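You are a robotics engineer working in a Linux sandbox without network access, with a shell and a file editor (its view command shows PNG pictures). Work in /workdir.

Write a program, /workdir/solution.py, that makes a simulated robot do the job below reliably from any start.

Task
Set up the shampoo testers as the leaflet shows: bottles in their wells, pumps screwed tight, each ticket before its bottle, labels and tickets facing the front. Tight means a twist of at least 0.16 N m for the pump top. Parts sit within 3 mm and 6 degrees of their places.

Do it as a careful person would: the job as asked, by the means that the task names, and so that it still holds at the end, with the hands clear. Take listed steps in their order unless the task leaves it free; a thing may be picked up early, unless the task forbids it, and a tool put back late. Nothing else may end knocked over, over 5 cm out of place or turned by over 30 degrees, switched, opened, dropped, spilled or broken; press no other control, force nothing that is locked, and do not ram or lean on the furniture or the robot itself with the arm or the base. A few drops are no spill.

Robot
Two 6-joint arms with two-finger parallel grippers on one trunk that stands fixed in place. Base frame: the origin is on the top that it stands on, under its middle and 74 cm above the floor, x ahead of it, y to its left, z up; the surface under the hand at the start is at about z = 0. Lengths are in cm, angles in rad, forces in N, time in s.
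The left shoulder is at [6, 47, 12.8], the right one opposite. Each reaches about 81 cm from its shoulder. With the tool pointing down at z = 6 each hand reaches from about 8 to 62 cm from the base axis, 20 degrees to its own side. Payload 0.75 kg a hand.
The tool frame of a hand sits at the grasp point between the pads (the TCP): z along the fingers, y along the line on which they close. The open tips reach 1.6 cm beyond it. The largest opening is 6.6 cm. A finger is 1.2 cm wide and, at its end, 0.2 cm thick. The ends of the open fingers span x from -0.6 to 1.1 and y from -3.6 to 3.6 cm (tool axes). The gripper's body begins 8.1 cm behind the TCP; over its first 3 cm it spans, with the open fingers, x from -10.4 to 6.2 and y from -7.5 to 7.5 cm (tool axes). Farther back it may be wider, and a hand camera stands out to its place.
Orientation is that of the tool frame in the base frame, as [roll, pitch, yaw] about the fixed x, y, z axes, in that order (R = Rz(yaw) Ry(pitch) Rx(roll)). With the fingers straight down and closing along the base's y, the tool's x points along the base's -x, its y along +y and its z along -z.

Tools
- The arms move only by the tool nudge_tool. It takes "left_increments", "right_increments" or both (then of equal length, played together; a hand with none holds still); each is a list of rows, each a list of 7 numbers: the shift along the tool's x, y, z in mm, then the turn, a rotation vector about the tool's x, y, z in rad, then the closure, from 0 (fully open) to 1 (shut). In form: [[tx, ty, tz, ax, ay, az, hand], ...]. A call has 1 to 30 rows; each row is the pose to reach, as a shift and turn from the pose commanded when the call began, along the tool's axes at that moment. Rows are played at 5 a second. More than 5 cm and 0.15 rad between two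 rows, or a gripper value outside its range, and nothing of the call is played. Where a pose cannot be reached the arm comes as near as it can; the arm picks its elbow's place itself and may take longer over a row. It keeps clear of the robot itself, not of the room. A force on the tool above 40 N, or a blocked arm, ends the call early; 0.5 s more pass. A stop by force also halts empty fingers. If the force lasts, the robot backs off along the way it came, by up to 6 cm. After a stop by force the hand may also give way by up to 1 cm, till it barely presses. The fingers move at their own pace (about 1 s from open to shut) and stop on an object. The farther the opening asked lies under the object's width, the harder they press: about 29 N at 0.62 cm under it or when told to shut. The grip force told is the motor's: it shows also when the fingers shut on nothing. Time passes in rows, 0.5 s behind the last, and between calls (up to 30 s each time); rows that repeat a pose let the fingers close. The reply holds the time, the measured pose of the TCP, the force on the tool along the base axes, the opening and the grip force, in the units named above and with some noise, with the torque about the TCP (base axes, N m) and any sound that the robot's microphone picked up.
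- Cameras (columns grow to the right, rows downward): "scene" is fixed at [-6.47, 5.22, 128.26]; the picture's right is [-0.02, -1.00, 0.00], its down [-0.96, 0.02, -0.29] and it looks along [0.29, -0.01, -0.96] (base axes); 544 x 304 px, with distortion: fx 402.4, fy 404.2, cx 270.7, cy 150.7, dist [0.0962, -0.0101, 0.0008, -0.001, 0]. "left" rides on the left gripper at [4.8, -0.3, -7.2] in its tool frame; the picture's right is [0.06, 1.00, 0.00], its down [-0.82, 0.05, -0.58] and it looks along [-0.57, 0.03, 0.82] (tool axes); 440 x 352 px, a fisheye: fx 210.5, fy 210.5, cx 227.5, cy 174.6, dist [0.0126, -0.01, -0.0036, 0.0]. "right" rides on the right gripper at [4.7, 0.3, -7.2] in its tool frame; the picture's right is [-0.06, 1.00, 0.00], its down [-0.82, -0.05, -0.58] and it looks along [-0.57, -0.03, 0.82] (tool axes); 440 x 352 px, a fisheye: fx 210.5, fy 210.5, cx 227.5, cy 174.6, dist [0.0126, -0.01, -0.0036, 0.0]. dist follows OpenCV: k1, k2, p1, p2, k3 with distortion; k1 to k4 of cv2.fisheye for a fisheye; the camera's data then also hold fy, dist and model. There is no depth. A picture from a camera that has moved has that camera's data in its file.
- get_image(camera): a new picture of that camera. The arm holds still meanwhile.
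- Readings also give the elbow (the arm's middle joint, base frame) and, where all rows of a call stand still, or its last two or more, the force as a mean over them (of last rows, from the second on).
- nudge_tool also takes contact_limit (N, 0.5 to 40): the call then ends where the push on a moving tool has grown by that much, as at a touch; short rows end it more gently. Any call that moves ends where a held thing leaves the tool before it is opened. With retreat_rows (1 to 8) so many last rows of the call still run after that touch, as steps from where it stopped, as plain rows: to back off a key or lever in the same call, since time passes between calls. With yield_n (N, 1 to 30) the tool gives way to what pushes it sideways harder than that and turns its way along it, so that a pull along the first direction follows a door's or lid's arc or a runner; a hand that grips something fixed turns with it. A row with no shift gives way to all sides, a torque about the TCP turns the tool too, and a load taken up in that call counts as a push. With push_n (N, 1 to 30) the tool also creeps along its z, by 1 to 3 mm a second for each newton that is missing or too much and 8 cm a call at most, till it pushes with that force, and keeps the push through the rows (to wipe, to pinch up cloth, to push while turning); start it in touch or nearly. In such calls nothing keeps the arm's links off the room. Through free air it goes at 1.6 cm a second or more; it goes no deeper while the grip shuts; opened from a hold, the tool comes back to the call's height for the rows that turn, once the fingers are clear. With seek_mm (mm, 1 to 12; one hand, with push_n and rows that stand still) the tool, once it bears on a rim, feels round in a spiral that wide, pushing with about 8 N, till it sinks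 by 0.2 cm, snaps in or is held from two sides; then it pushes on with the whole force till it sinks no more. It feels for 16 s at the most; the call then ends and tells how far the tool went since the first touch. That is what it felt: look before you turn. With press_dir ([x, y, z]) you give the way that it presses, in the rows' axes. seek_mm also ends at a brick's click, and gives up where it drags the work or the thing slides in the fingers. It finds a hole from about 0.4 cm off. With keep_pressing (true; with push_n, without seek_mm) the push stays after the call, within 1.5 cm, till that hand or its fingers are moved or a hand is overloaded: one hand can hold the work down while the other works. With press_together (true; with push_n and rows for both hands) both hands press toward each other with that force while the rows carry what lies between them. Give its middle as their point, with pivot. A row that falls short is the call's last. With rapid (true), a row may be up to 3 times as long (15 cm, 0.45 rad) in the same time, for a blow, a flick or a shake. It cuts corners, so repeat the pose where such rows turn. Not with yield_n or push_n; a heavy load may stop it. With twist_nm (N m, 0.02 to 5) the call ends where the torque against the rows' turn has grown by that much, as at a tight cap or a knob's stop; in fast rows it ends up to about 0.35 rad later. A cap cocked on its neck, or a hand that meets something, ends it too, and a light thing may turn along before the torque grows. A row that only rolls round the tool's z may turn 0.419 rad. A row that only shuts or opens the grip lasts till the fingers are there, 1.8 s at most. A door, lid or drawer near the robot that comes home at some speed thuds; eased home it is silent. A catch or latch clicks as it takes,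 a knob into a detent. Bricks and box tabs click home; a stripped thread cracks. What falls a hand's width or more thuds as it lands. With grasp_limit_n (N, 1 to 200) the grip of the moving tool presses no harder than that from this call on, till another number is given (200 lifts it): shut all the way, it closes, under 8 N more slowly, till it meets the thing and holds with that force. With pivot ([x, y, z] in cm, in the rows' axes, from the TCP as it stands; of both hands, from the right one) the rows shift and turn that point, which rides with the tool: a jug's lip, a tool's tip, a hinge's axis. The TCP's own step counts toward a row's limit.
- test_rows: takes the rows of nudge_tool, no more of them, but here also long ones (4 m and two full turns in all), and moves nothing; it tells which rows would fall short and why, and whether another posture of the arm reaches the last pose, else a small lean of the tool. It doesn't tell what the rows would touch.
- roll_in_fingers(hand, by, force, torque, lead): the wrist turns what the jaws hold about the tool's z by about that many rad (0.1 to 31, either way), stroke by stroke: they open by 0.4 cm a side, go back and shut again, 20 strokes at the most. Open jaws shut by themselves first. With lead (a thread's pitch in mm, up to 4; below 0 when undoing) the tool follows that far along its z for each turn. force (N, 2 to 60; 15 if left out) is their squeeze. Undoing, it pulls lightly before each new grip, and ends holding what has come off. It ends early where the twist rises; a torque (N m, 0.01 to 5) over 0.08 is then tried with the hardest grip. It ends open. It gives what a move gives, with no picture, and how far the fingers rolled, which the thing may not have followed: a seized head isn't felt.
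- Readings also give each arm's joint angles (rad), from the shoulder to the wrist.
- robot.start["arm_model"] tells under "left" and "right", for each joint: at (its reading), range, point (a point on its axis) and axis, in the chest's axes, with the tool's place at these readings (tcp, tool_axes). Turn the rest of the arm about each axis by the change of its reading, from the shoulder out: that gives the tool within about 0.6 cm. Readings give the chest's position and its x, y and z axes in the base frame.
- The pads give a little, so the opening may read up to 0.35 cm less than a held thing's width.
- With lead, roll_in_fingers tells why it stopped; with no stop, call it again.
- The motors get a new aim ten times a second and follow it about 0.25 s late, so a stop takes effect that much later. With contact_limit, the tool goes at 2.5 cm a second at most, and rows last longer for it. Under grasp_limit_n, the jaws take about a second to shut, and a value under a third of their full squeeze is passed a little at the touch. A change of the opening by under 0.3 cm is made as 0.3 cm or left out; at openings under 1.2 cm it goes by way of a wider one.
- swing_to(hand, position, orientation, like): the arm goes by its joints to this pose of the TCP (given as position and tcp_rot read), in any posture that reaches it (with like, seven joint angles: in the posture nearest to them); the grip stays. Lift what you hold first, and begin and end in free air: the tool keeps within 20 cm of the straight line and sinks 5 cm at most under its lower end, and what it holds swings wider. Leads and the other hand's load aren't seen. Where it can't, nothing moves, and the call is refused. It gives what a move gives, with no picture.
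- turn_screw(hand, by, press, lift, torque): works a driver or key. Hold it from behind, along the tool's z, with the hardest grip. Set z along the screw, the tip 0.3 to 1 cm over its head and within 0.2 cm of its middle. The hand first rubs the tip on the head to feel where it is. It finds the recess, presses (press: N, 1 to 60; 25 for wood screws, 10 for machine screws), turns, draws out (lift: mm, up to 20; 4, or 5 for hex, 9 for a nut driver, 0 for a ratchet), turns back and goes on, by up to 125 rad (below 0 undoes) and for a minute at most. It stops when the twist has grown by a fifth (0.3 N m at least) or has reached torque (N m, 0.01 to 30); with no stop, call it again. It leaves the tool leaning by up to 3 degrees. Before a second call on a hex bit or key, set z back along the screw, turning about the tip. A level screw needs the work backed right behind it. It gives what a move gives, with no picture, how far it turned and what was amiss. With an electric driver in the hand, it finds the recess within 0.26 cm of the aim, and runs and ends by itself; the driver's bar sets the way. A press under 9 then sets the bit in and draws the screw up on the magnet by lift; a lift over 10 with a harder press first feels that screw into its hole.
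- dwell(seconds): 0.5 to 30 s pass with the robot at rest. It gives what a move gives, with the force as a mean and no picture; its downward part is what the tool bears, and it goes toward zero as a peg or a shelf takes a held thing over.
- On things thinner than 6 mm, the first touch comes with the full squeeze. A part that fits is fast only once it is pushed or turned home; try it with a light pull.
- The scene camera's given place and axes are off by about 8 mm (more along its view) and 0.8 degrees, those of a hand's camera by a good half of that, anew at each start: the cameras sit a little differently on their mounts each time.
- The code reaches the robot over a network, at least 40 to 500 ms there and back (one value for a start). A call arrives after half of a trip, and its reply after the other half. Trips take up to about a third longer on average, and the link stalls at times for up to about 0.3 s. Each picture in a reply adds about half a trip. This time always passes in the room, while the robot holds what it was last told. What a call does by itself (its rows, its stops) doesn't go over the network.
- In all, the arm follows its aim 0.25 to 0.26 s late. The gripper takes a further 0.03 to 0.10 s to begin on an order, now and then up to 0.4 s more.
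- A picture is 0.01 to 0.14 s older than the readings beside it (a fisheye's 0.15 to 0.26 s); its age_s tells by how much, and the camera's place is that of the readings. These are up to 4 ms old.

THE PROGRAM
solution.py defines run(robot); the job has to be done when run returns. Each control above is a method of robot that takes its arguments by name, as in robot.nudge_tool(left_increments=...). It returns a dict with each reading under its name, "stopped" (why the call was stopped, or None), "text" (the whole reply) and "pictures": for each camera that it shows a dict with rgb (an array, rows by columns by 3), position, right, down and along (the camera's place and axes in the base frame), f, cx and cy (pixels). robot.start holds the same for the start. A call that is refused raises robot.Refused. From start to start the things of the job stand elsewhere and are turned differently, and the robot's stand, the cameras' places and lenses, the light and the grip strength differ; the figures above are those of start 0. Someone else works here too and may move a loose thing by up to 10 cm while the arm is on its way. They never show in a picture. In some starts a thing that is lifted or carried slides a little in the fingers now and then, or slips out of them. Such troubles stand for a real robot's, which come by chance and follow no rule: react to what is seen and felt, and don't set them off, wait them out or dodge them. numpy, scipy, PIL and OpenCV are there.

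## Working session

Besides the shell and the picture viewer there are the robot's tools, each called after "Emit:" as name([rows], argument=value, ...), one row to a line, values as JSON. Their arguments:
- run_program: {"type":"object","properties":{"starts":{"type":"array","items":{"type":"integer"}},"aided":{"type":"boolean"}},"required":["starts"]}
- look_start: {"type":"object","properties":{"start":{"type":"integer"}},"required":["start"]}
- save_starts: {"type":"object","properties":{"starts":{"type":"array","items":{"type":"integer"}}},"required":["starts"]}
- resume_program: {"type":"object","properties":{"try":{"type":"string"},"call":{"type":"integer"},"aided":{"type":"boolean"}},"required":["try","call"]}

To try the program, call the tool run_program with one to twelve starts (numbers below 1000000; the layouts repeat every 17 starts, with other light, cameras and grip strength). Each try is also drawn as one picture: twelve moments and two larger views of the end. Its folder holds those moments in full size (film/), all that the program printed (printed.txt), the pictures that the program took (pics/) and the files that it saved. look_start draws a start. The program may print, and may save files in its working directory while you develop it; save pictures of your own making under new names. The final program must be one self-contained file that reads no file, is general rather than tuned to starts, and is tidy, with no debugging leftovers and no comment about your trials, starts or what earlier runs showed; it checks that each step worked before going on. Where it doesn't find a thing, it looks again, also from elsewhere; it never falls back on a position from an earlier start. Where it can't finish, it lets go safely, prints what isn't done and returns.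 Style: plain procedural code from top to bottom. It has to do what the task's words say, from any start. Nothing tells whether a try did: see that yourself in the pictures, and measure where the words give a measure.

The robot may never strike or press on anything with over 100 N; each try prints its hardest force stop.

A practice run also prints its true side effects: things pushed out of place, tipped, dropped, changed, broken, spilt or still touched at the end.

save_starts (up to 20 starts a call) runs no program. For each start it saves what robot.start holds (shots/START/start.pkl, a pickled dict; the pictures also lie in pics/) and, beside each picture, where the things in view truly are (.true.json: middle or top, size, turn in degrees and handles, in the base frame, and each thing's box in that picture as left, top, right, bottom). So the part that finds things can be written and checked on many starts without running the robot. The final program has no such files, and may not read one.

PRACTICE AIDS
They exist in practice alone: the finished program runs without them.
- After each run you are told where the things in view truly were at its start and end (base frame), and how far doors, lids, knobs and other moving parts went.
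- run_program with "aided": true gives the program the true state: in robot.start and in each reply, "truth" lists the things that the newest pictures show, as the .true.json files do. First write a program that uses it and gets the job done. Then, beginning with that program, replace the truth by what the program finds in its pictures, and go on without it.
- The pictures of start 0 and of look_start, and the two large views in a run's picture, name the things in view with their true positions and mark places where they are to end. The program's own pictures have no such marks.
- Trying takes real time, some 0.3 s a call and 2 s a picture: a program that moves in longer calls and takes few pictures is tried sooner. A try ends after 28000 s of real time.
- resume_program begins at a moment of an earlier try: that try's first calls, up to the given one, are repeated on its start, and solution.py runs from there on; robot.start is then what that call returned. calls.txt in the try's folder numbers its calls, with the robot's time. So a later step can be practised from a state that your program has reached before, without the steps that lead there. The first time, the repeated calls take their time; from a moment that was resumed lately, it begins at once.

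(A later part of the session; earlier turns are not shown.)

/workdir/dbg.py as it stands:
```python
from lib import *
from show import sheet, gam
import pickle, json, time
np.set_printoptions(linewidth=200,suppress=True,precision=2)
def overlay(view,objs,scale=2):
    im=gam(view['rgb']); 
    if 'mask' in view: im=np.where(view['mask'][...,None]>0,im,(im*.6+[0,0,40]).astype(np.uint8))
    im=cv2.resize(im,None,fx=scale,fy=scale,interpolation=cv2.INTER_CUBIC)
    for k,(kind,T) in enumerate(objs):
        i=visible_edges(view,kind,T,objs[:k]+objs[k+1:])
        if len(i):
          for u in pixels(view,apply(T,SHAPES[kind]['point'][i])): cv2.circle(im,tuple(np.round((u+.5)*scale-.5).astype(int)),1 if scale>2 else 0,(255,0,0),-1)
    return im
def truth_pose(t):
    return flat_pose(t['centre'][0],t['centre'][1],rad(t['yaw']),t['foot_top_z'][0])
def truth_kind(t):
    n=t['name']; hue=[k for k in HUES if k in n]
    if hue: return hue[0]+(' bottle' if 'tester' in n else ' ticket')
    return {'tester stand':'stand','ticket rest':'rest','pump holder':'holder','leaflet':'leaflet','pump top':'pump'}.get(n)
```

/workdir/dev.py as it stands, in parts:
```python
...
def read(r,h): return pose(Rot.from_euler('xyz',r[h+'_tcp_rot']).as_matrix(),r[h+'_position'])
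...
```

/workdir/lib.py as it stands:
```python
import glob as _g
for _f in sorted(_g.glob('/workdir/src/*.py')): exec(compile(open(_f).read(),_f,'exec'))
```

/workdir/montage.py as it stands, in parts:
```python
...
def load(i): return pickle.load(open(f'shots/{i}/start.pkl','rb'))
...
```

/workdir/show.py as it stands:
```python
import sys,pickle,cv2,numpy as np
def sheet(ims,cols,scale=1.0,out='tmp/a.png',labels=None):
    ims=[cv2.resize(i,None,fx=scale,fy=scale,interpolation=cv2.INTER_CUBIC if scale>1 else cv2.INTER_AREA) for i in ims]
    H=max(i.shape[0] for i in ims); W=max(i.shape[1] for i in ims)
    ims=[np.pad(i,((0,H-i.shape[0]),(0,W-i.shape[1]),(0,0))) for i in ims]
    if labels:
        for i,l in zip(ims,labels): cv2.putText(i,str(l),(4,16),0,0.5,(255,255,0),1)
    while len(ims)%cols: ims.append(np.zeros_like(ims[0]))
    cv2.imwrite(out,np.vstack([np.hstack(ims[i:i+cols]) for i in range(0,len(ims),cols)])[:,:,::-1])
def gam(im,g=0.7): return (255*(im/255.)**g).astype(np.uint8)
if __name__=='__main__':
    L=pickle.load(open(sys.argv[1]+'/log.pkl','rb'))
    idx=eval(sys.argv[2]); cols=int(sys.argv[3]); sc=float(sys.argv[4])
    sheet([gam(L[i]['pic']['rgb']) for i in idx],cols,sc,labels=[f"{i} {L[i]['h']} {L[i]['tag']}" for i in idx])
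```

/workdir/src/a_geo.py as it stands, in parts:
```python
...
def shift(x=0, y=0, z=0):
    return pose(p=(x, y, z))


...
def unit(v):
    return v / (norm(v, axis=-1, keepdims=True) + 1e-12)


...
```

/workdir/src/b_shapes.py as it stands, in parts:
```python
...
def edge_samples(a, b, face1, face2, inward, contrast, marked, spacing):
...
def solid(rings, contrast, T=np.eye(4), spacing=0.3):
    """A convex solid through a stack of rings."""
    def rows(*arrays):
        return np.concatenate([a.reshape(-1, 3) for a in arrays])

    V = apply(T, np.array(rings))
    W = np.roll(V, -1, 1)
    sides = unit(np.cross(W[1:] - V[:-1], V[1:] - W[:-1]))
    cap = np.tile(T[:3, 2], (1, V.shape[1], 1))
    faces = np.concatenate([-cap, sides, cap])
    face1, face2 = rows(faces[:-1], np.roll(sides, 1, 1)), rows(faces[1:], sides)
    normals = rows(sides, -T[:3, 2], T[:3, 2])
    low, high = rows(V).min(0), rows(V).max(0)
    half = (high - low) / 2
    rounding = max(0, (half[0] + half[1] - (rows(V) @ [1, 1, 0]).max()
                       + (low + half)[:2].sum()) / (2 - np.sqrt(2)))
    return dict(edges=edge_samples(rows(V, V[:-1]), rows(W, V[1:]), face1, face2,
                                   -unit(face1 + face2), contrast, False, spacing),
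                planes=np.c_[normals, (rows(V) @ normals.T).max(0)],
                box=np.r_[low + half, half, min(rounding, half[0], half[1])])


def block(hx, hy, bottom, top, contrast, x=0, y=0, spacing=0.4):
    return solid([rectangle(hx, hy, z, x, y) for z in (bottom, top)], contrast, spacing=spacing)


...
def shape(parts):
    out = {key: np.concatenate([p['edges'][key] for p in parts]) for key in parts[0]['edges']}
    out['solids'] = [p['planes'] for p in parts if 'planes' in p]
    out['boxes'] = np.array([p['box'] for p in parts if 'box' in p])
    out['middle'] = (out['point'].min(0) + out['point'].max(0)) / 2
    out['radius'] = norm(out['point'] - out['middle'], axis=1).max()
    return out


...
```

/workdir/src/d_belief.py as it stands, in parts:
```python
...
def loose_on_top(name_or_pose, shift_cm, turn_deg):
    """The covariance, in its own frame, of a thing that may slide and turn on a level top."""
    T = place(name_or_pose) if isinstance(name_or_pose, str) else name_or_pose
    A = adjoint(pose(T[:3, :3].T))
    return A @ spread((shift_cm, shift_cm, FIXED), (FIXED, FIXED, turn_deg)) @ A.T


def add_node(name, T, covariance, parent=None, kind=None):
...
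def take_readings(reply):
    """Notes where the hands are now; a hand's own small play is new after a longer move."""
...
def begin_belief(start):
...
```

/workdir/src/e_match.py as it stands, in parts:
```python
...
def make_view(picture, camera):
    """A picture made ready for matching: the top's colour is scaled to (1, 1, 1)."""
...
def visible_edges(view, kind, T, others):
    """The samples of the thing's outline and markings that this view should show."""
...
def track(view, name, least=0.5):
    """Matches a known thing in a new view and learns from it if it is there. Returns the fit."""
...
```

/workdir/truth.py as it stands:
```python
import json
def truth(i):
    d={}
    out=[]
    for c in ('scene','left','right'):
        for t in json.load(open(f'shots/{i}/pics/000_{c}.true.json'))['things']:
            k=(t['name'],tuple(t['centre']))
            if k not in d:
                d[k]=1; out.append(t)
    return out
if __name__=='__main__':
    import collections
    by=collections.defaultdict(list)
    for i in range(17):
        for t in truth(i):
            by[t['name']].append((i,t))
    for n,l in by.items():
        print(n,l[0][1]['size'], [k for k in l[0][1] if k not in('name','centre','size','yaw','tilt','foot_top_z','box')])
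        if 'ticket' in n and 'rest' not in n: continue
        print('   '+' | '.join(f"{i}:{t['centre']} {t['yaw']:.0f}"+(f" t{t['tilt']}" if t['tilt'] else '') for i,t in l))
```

View /workdir/start0/pics/000_scene.png

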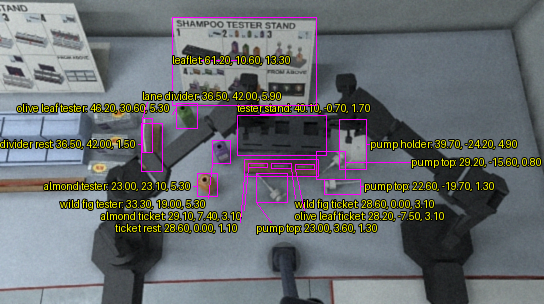

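```bash
cd /workdir && cat solution.py t4.py t8.py && python truth.py | cut -c1-1500 && python -c "
from truth import *
for t in truth(0): print(t)"
```

```text
import sys; sys.path.insert(0,'/workdir')
from dev import *
def T(p,yaw=0,pitch=0,roll=0): return pose(rz(np.radians(yaw))@ry(np.pi-np.radians(pitch))@rz(np.radians(roll)),p)
def run(robot):
    rng=np.random.default_rng(1)
    CMD.clear(); LOG.clear()
    for h,s in SIDE.items(): r=swing(robot,h,T([20,-45*s,26]))
    g=robot.get_image(camera='scene'); LOG.append(dict(h='scene',pic=g['pictures']['scene'],truth=g['truth'],tag='scene'))
    st=[t for t in g['truth'] if t['name']=='tester stand'][0]['centre']
    for h,s in SIDE.items():
        P=[]
        while len(P)<22:
            aim=np.array([st[0]-6+rng.uniform(-7,7),st[1]+rng.uniform(-14,14),2])
            R=rz(rng.uniform(-3,3))@ry(np.pi-rng.uniform(0,.8))@rz(rng.uniform(-3.14,3.14))
            d=R@np.array([-.25,0,.97]); c=aim-d*rng.uniform(20,34); p=c-R@[4.7,0,-7.1]
            X=pose(R,p); q=ik(h,X)
            pts=xf(X,[[0,0,1.6],[-13,0,-9],[6,0,-7],[0,8,-8],[0,-8,-8],[0,0,-20]])
            if q is None or q[2]<.45 or abs(q[3])>1.3 or q[4]<.4 or q[4]>2.1 or abs(q[5])>2.9 or pts[:,2].min()<15 or pts[:,0].max()>50 or np.hypot(pts[:,0],pts[:,1]).min()<16: continue
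            P.append((q[5],X))
        for _,X in sorted(P,key=lambda a:a[0]):
            try:
                r=swing(robot,h,X)
            except robot.Refused as e: print(e); continue
            r=robot.dwell(seconds=0.5); snap(robot,h,r,'cal')
        r=swing(robot,h,T([20,-45*s,26]))
    save()
from vis0 import *
from dev import SIDE,sh,UP,FORE,HAND,BEND
np.set_printoptions(linewidth=200,suppress=True,precision=2)
sets,P=pickle.load(open('tmp/ba2.pkl','rb'))
def axes(h,q):
    s=SIDE[h]; A=rz(s*q[0]); e=sh(h)+A@ry(q[1]+BEND)[:,2]*UP; B=A@ry(q[1]+q[2]); w=e+B[:,2]*FORE
    C=B@rz(s*q[3]); R=C@ry(q[4])
    ax=np.array([[0,0,s],A[:,1],A[:,1],s*B[:,2],C[:,1],s*R[:,2]]); pt=np.array([sh(h),sh(h),e,w,w,w])
    masses=[((sh(h)+e)/2,.8,2),(e+(w-e)*.45,.75,4),(w+R[:,2]*7,.75,6)]
    tq=np.array([sum(m*9.8*np.cross(c-pt[j],[0,0,-1])@ax[j]/100 for c,m,n in masses if j<n) for j in range(6)])
    return np.c_[np.cross(pt,ax),ax].T,tq
for (L,objs),st in zip(sets,(0,2,8,13)):
  for h in SIDE:
    E=[e for e in L if e['h']==h]
    if len(E)<10: continue
    for mode in ('off','off+sag','off+sag+lash'):
        A=[];y=[];W=[]
        for e in E:
            q=joints(e['r'],h); J,tq=axes(h,q); Ad=inv(adjoint(e['C0'])); Jc=Ad@J
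            d=np.sign(ik(h,e['cmd'][h])-q-np.array([0,-.015,.009,0,0,0]))
            cols=[np.eye(6),Jc,Ad]
            if 'sag' in mode: cols.append(Jc[:,1:5]*tq[1:5])
            if 'lash' in mode: cols+= [Jc[:,1:5]*np.tanh(tq[1:5]/.1),Jc*d]
            A.append(np.hstack(cols)); y.append(pose_step(inv(e['C0'])@e['C'])); W.append(inv(inv(e['H']+1e-6*np.eye(6))*4+np.diag([.05]*3+[.002]*3)**2))
        n=A[0].shape[1]; pr=np.r_[[.4]*3,[.01]*3,[.04]*6,[.1,.1,.1,.001,.001,.003],[.02]*(n-18)]
        x=np.linalg.solve(sum(a.T@w@a for a,w in zip(A,W))+np.diag(1/pr**2),sum(a.T@w@b for a,w,b in zip(A,W,y)))
        Tn=adjoint(nominal(h)); res=np.array([Tn@(b-a@x) for a,b in zip(A,y)]); raw=np.array([Tn@b for b in y])
        if mode=='off': print(st,h,'raw',np.sqrt((raw**2).mean(0))*[1,1,1,57,57,57])
        print('   ',mode.ljust(13),np.sqrt((res**2).mean(0))*[1,1,1,57,57,57],'cam',x[:3],x[3:6]*57,'j',(x[6:12]*57).round(1),(x[18:]*57).round(1))
from dbg import *
from truth import truth
for st in (2,13):
    s=pickle.load(open(f'shots/{st}/start.pkl','rb')); begin_belief(s)
    L=pickle.load(open(f'runs/008_start{st}/log.pkl','rb'))
    tr={truth_kind(t):truth_pose(t) for t in truth(st) if truth_kind(t) not in(None,'pump','leaflet')}
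    rng=np.random.default_rng(st)
    for k,T in tr.items():
        T=T@step_pose(rng.normal(size=6)*[.7,.7,0,0,0,.02]) if 'ticket' not in k else T
        add_node(k,T,loose_on_top(T,1,2),None,k)
    for n,e in enumerate(L[1:]):
        if n%22>7: continue
        take_readings(e['r']); t=time.time(); v=make_view(e['pic'],e['h']); t1=time.time()-t
        out=[]
        for k in ['stand','rest','holder']+[h+' bottle' for h in HUES]+[h+' ticket' for h in HUES]:
            f=track(v,k); out.append(f"{f['quality']:.2f}/{f['amount']:3.0f}")
        print(e['h'][0],' '.join(out),f'{t1:.2f} {time.time()-t:.2f}',np.sqrt(np.diag(uncertainty(e['h'],'stand')))[:3])
    for h in MIRROR: print(np.degrees(nodes[h+' arm']['offsets']),nodes[h+' camera']['T'][:3,3])
    print({k:(pose_step(inv(T)@place(k))[[0,1,5]]*[1,1,57]).round(1).tolist() for k,T in tr.items()})
tester stand [29.0, 12.4, 3.4] []
   0:[40.1, -0.7, 1.7] -93 | 1:[40.1, 8.1, 1.7] 77 | 2:[37.8, 9.2, 1.7] -88 | 3:[28.2, 2.8, 1.7] -92 | 4:[29.9, 6.3, 1.7] -87 | 5:[34.9, 4.4, 1.7] -82 | 6:[35.8, 10.6, 1.7] -101 | 7:[34.3, 19.7, 1.7] -93 | 8:[34.8, 10.4, 1.7] -85 | 9:[30.7, 18.4, 1.7] -97 | 10:[41.9, 19.2, 1.7] -78 | 11:[36.9, 10.2, 1.7] -98 | 12:[33.7, -1.3, 1.7] -91 | 13:[33.6, 9.9, 1.7] -90 | 14:[37.2, -2.2, 1.7] -72 | 15:[29.5, -1.0, 1.7] -90 | 16:[35.3, 13.3, 1.7] -90
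wild fig tester [4.4, 4.4, 10.5] []
   0:[33.3, 19.0, 5.3] -68 | 1:[34.6, 30.3, 5.3] 113 | 2:[37.7, 35.6, 5.3] -89 | 3:[42.9, 15.8, 5.3] -74 | 4:[29.7, 26.6, 5.3] 33 | 5:[29.6, 24.5, 5.3] -84 | 6:[34.3, 33.0, 5.3] -74 | 7:[36.5, 46.1, 5.3] -89 | 8:[33.8, 36.8, 5.3] -95 | 9:[28.4, 46.9, 5.3] -95 | 10:[36.1, 41.4, 5.3] -106 | 11:[36.1, 33.2, 5.3] -93 | 12:[36.3, 27.2, 5.3] -70 | 13:[36.8, 31.3, 5.3] -51 | 14:[35.9, 23.5, 5.3] 22 | 15:[31.8, 23.4, 5.3] -76 | 16:[34.1, 40.6, 5.3] -68
wild fig ticket [6.0, 0.3, 5.2] []
olive leaf tester [4.4, 4.4, 10.5] []
   0:[46.2, 30.6, 5.3] -146 | 1:[44.0, 33.2, 5.3] -127 | 2:[45.0, 34.4, 5.3] -54 | 3:[41.7, 28.6, 5.3] -145 | 4:[42.5, 27.2, 5.3] -84 | 5:[37.9, 28.1, 5.3] -122 | 6:[47.2, 30.7, 5.3] -95 | 7:[49.8, 43.4, 5.3] -86 | 8:[45.5, 34.5, 5.3] -135 | 9:[43.3, 40.7, 5.3] -147 | 10:[46.9, 42.1, 5.3] -116 | 11:[44.0, 34.9, 5.3] -126 | 12:[48.1, 24.8, 5.3] -141 | 13:[44.7, 30.6, 5.3] -36 | 14:[49.3, 22.8, 5.3] -128 | 15:[43.0, 16.4, 5.3] -111 | 16:[50.6, 37.1, 5.3] -150
olive leaf ticket [6.0, 0.3, 5.2] []
almond tester [4.4, 4.4, 10.5] []
   0:[23.0, 23.1, 5.3] 61 | 1:[17.8, 30.8, 5.3] 14 | 2:[28.5, 33.4, 5.3] 23 | 3:[31.2, 24.1, 5.3] -12 | 4:[21.6, 28.9, 5.3] -31 | 5:[11.6, 26.1, 5.3] 26 | 6:[17.5, 30.5, 5.3] -17 | 7:[23.9, 40.5, 5.3] -12 | 8:[20.8, 28.7, 5.3] 118 | 9:[19.5, 44.0, 5.3] -25 | 10:[26.6, 44.1, 5.3] -33 | 11:[17.0, 36.3, 5.3] -43 | 12:[28.9, 19.4, 5.3] -8 | 13:[26.0, 38.7, 5.3] 74 | 14:[18.5, 16.8, 5.3] -61 | 15:[18.5, 23.9, 5.3] 3 | 16:[23.7, 33.7, 5.3] -34
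almond ticket [6.0, 0.3, 5.2] []
pump top [3.1, 4.6, 11.5] []
   0:[23.0, 3.6, 1.3] -50 t90 | 0:[22.6, -19.7, 1.3] -175 t90 | 0:[29.2, -15.6, 0.8] 51 t80 | 1:[13.1, -19.8, 1.3] -58 t90 | 1:[47.3, -19.5, 1.3] -93 t90 | 1:[17.8, -16.6, 1.3] -179 t90 | 2:[6.2, -15.9, 1.3] 20 t90 | 2:[15.0, 8.0, 1.3] -127 t90 | 2:[35.6, -15.4, 1.7] -97 t90 | 3:[43.1, -7.9, 1.3] -36 t90 | 3:[44.5, 3.5, 2.3] 72 t96 | 3:[17.5, -25.1, 1.3] -68 t90 | 4:[32.3, -31.1, 1.8] -175 t90 | 4:[42.3, -18.4, 1.3] -137 t90 | 4:[9.7, -13.2, 1.3] 159 t90 | 5:[8.2, -21.2, 1.3] -36 t90 | 5:[27.7, -11.2, 1.3] -103 t90 | 5:[15.3, -30.0, 1.3] -50 t90 | 6:[13.4, -1.3, 1.3] -148 t90 | 6:[45.8, -24.9, 1.3] 156 t89 | 6:[59.3, -24.2, 1.3] -109 t90 | 7:[14.7, -4.1, 1.3] 7 t90 | 7:[28.5, -13.5, 1.3] -131 t90 | 7:[49.2, 21.3, 1.3] -18 t90 | 8:[28.8, -19.1, 1.3] -95 t90 | 8:[37.7, -8.6, 1.8] -51 t90 | 8:[45.0, -17.1, 1.3] 11 t90 | 9:[24.7, 3.8, 2.0] 62 t90 | 9:[39.0, 4.2, 1.3] 103 t90 | 9:[42.1, -11.0, 1.3] -38 t90 | 10:[22.3, -0.7, 1.6] 6 t90 | 10:[36.2, -14.3, 1.3] 116 t90 | 10:[15.4, 10.3, 1.9] -92 t96 | 11:[46.0, -23.4, 1.3] -77 t90 | 11:[21.8, -19.7, 1.2] 106 t90 | 11:[46.2, -10.6, 1.3] -98 t89 | 12:[22.6, -31.6, 1.5] 76 t90 | 12:[13.5, -17.0, 1.3] 171 t90 | 12:[48.0, 1.5, 1.3] 93 t90 | 13:[25.9, -12.6, 1.3] -33 t90 | 13:[28.0, -23.8, 0.8] -154 t79 | 13:[48.6, -6.5, 1.3] 51 t90 | 14:[18.7, -26.4, 1.3] 165 t90 | 14:[15.5, -18.6, 1.3] -156 t90 | 14:[53.6, -32.3, 1.3] -49 t90 | 15:[43.7, 0.9, 1.3] -90 t90 | 15:[21.7, -31.6, 1.3] -4 t90 | 15:[28.2, -29.4, 1.2] 48 t88 | 16:[31.4, -19.3, 0.
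ticket rest [24.0, 4.0, 2.2] []
   0:[28.6, 0.0, 1.1] -93 | 1:[20.1, 13.1, 1.1] -63 | 2:[18.4, 15.7, 1.1] -64 | 3:[15.3, -0.9, 1.1] -89 | 5:[18.2, 5.4, 1.1] -96 | 6:[20.4, 9.0, 1.1] -95 | 7:[18.5, 21.7, 1.1] -109 | 8:[21.4, 6.4, 1.1] -95 | 9:[13.2, 21.1, 1.1] -67 | 10:[19.8, 21.2, 1.1] -89 | 11:[20.7, 17.3, 1.1] -110 | 12:[23.2, -2.6, 1.1] -89 | 13:[19.9, 9.9, 1.1] -92 | 14:[23.0, -1.0, 1.1] -90 | 15:[14.0, 1.7, 1.1] -104 | 16:[20.3, 16.8, 1.1] -81
pump holder [8.0, 22.8, 9.8] []
   0:[39.7, -24.2, 4.9] -93 | 1:[27.8, -18.7, 4.9] -85 | 2:[26.3, -15.9, 4.9] -104 | 3:[24.9, -22.7, 4.9] -106 | 4:[29.8, -26.6, 4.9] -85 | 5:[20.7, -22.0, 4.9] -96 | 6:[44.2, -15.8, 4.9] -89 | 7:[26.0, -2.8, 4.9] -99 | 8:[37.7, -12.9, 4.9] -85 | 10:[32.8, -2.1, 4.9] -89 | 11:[34.6, -13.2, 4.9] -98 | 12:[32.9, -28.2, 4.9] -93 | 13:[37.3, -15.3, 4.9] -90 | 14:[36.1, -29.9, 4.9] -92 | 15:[25.1, -25.7, 4.9] -89
leaflet [42.0, 19.3, 26.5] []
   0:[61.2, 10.6, 13.3] -92 | 1:[64.7, 12.4, 13.3] -93 | 3:[58.4, 5.7, 13.3] -91 | 4:[54.4, -0.8, 13.3] -85 | 5:[56.1, 11.3, 13.3] -90 | 6:[64.5, 11.6, 13.3] -87 | 7:[64.8, 16.2, 13.3] -89 | 8:[65.5, 9.8, 13.3] -86 | 9:[60.7, 14.4, 13.3] -89 | 10:[63.7, 17.6, 13.3] -89 | 11:[64.2, 22.9, 13.3] -85 | 12:[63.3, -4.8, 13.3] -94 | 13:[64.2, 8.1, 13.3] -90 | 14:[63.7, -7.3, 13.3] -92 | 15:[58.6, 1.0, 13.3] -86
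lane divider [12.7, 0.4, 10.5] []
   0:[36.5, 42.0, 5.9] 0 | 1:[36.5, 47.0, 5.9] 0 | 2:[36.5, 47.0, 5.9] 0 | 3:[31.5, 42.0, 5.9] 0 | 4:[31.5, 42.0, 5.9] 0 | 5:[31.5, 42.0, 5.9] 0 | 6:[36.5, 47.0, 5.9] 0 | 7:[36.5, 57.0, 5.9] 0 | 8:[36.5, 47.0, 5.9] 0 | 9:[31.5, 57.0, 5.9] 0 | 10:[36.5, 57.0, 5.9] 0 | 11:[36.5, 52.0, 5.9] 0 | 12:[36.5, 37.0, 5.9] 0 | 13:[36.5, 47.0, 5.9] 0 | 14:[36.5, 37.0, 5.9] 0 | 15:[31.5, 37.0, 5.9] 0 | 16:[36.5, 52.0, 5.9] 0
divider rest [15.0, 5.0, 3.0] []
   0:[36.5, 42.0, 1.5] 0 | 1:[36.5, 47.0, 1.5] 0 | 2:[36.5, 47.0, 1.5] 0 | 3:[31.5, 42.0, 1.5] 0 | 4:[31.5, 42.0, 1.5] 0 | 5:[31.5, 42.0, 1.5] 0 | 6:[36.5, 47.0, 1.5] 0 | 7:[36.5, 57.0, 1.5] 0 | 8:[36.5, 47.0, 1.5] 0 | 9:[31.5, 57.0, 1.5] 0 | 10:[36.5, 57.0, 1.5] 0 | 11:[36.5, 52.0, 1.5] 0 | 12:[36.5, 37.0, 1.5] 0 | 13:[36.5, 47.0, 1.5] 0 | 14:[36.5, 37.0, 1.5] 0 | 15:[31.5, 37.0, 1.5] 0 | 16:[36.5, 52.0, 1.5] 0
new bud box [10.7, 4.3, 7.6] []
   2:[36.8, 58.2, 3.8] -93 | 2:[28.0, 58.2, 3.8] 86 | 3:[31.8, 53.2, 3.8] -93 | 4:[40.6, 53.2, 3.8] -82 | 4:[31.8, 53.2, 3.8] -93 | 5:[31.8, 53.2, 3.8] -93 | 6:[36.8, 58.2, 3.8] -93 | 9:[31.8, 68.2, 3.8] -93 | 9:[40.6, 68.2, 3.8] -82 | 12:[36.8, 48.2, 3.8] -93 | 13:[36.8, 58.2, 3.8] -93 | 14:[36.8, 48.2, 3.8] -93 | 15:[31.8, 48.2, 3.8] -93 | 16:[36.8, 63.2, 3.8] -93 | 16:[45.6, 63.2, 3.8] -82 | 16:[28.0, 63.2, 3.8] 86
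{'name': 'tester stand', 'centre': [40.1, -0.7, 1.7], 'size': [29.0, 12.4, 3.4], 'yaw': -93.0, 'tilt': 0, 'foot_top_z': [0.0, 3.4], 'box': [237, 115, 326, 155]}
{'name': 'wild fig tester', 'centre': [33.3, 19.0, 5.3], 'size': [4.4, 4.4, 10.5], 'yaw': -68.0, 'tilt': 0, 'foot_top_z': [0.0, 10.5], 'box': [212, 140, 230, 163]}
{'name': 'wild fig ticket', 'centre': [28.6, 0.0, 3.1], 'size': [6.0, 0.3, 5.2], 'yaw': -93.0, 'tilt': 0, 'foot_top_z': [0.5, 5.7], 'box': [271, 163, 291, 168]}
{'name': 'olive leaf tester', 'centre': [46.2, 30.6, 5.3], 'size': [4.4, 4.4, 10.5], 'yaw': -146.0, 'tilt': 0, 'foot_top_z': [0.0, 10.5], 'box': [176, 103, 197, 128]}
{'name': 'olive leaf ticket', 'centre': [28.2, -7.5, 3.1], 'size': [6.0, 0.3, 5.2], 'yaw': -93.0, 'tilt': 0, 'foot_top_z': [0.5, 5.7], 'box': [295, 164, 314, 169]}
{'name': 'almond tester', 'centre': [23.0, 23.1, 5.3], 'size': [4.4, 4.4, 10.5], 'yaw': 61.0, 'tilt': 0, 'foot_top_z': [0.0, 10.5], 'box': [197, 173, 217, 196]}
{'name': 'almond ticket', 'centre': [29.1, 7.4, 3.1], 'size': [6.0, 0.3, 5.2], 'yaw': -93.0, 'tilt': 0, 'foot_top_z': [0.5, 5.7], 'box': [248, 163, 267, 167]}
{'name': 'pump top', 'centre': [23.0, 3.6, 1.3], 'size': [3.1, 4.6, 11.5], 'yaw': -50.0, 'tilt': 90, 'foot_top_z': [-1.1, 3.6], 'box': [256, 173, 287, 202]}
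{'name': 'pump top', 'centre': [22.6, -19.7, 1.3], 'size': [3.1, 4.6, 11.5], 'yaw': -175.0, 'tilt': 90, 'foot_top_z': [-1.1, 3.6], 'box': [324, 179, 360, 194]}
{'name': 'pump top', 'centre': [29.2, -15.6, 0.8], 'size': [3.1, 4.6, 11.5], 'yaw': 51.0, 'tilt': 80, 'foot_top_z': [-2.8, 4.4], 'box': [316, 151, 345, 179]}
{'name': 'ticket rest', 'centre': [28.6, 0.0, 1.1], 'size': [24.0, 4.0, 2.2], 'yaw': -93.0, 'tilt': 0, 'foot_top_z': [0.0, 2.2], 'box': [244, 159, 318, 176]}
{'name': 'pump holder', 'centre': [39.7, -24.2, 4.9], 'size': [8.0, 22.8, 9.8], 'yaw': -93.0, 'tilt': 0, 'foot_top_z': [0.0, 9.8], 'box': [339, 119, 366, 169]}
{'name': 'leaflet', 'centre': [61.2, 10.6, 13.3], 'size': [42.0, 19.3, 26.5], 'yaw': -92.0, 'tilt': 0, 'foot_top_z': [0.0, 26.5], 'box': [172, 17, 316, 105]}
{'name': 'lane divider', 'centre': [36.5, 42.0, 5.9], 'size': [12.7, 0.4, 10.5], 'yaw': 0.0, 'tilt': 0, 'foot_top_z': [0.6, 11.1], 'box': [142, 118, 152, 152]}
{'name': 'divider rest', 'centre': [36.5, 42.0, 1.5], 'size': [15.0, 5.0, 3.0], 'yaw': 0.0, 'tilt': 0, 'foot_top_z': [0.0, 3.0], 'box': [141, 123, 162, 171]}
```

```bash
cd /workdir && python - <<'E'
import re
s=open('src/b_shapes.py').read()
old=s[s.index("    low, high = rows(V).min(0)"):s.index("def block(")]
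new='''    corners = rows(np.array(rings))
    low, high = corners.min(0), corners.max(0)
    rounding = (high[:2].sum() - corners[:, :2].sum(1).max()) / (2 - np.sqrt(2))
    return dict(edges=edge_samples(rows(V, V[:-1]), rows(W, V[1:]), face1, face2,
                                   -unit(face1 + face2), contrast, False, spacing),
                planes=np.c_[normals, (rows(V) @ normals.T).max(0)],
                box=(T @ shift(*(low + high) / 2), (high - low) / 2, rounding))


'''
s=s.replace(old,new)
s=s.replace("out['boxes'] = np.array([p['box'] for p in parts if 'box' in p])","out['boxes'] = [p['box'] for p in parts if 'box' in p]")
open('src/b_shapes.py','w').write(s)
E
cat > t9.py <<'E'
from dbg import *
from truth import truth
# look at the leaflet model in calibrated views
ims=[]
for st in (2,13,8):
    s=pickle.load(open(f'shots/{st}/start.pkl','rb')); begin_belief(s)
    L=pickle.load(open(f'runs/008_start{st}/log.pkl','rb'))
    tr={truth_kind(t):truth_pose(t) for t in L[0]['truth'] if truth_kind(t) not in(None,'pump')}
    for k,T in tr.items(): add_node(k,T,loose_on_top(T,.05,.5),None,k)
    for n,e in enumerate(L[1:]):
        take_readings(e['r']); v=make_view(e['pic'],e['h'])
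        for k in ['stand','rest','holder']:
            if k in nodes: track(v,k)
        i=visible_edges(v,'leaflet',tr['leaflet'],[])
        if n%22>4 and len(i)>45: ims.append((len(i),overlay(v,[('leaflet',tr['leaflet'])],1)))
ims.sort(key=lambda a:-a[0]); print([a[0] for a in ims])
sheet([a[1] for a in ims[:9]],3)
E
python t9.py
```

```text
Traceback (most recent call last):
  File "/workdir/t9.py", line 14, in <module>
    i=visible_edges(v,'leaflet',tr['leaflet'],[])
                                ~~^^^^^^^^^^^
KeyError: 'leaflet'
```

View /workdir/tmp/a.png

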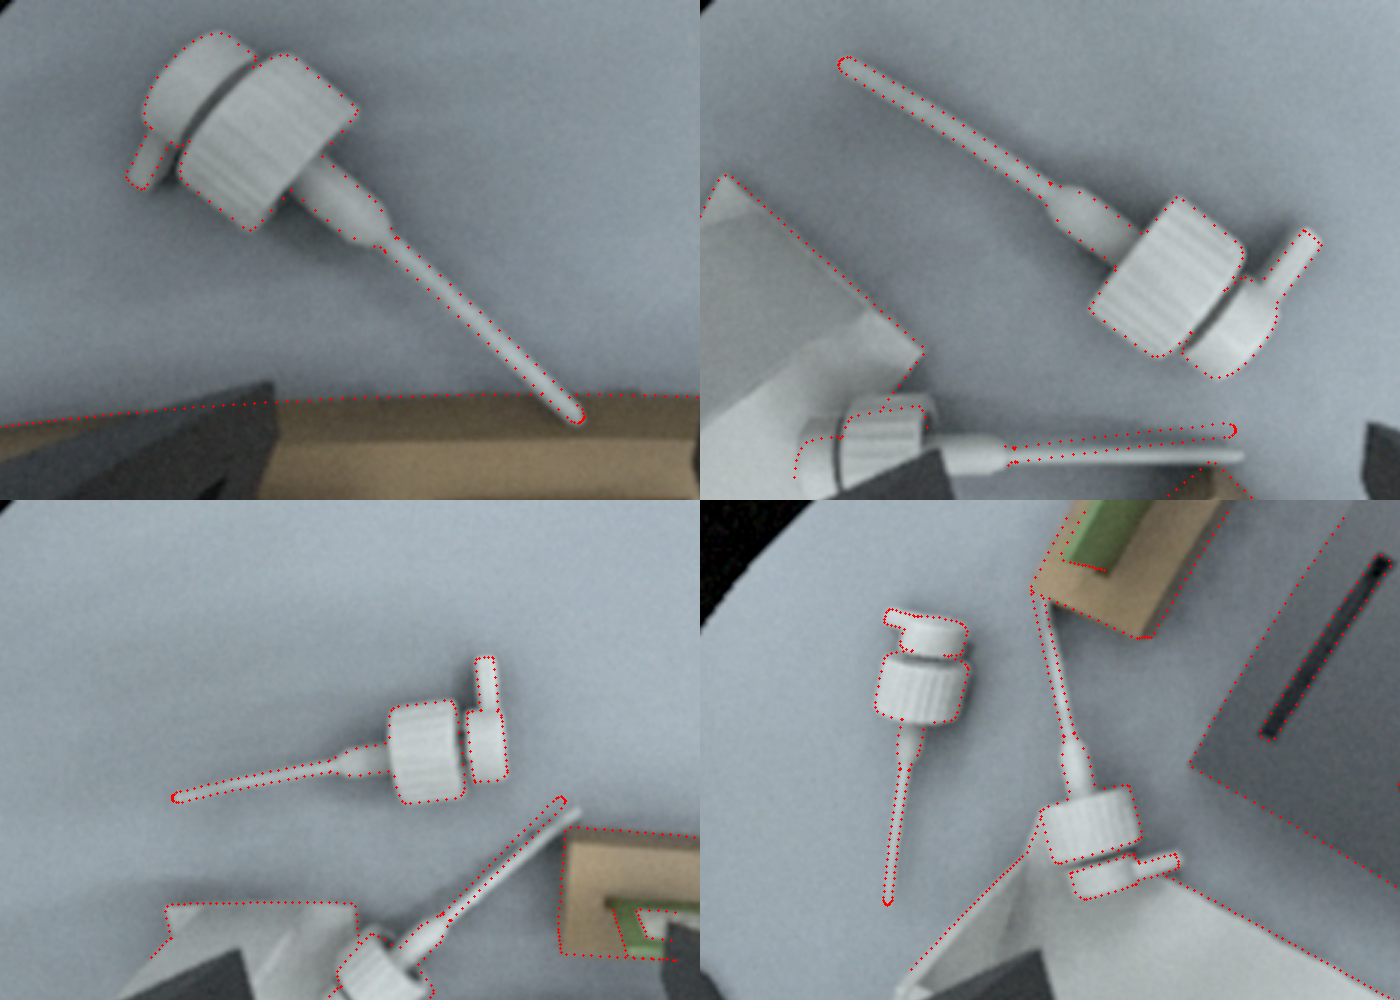

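```bash
cd /workdir && sed -i "s/for t in L\[0\]\['truth'\] if/for e in L for t in e['truth'] if/" t9.py && python t9.py
```

```text
[115, 110, 93, 91, 88, 86, 86, 83, 81, 79, 78, 74, 73, 72, 71, 71, 70, 68, 64, 64, 63, 61, 61, 61, 60, 59, 59, 58, 57, 57, 57, 54, 53, 53, 53, 52, 52, 50, 50, 50, 49, 49, 49, 48, 48, 47, 46, 46]
```

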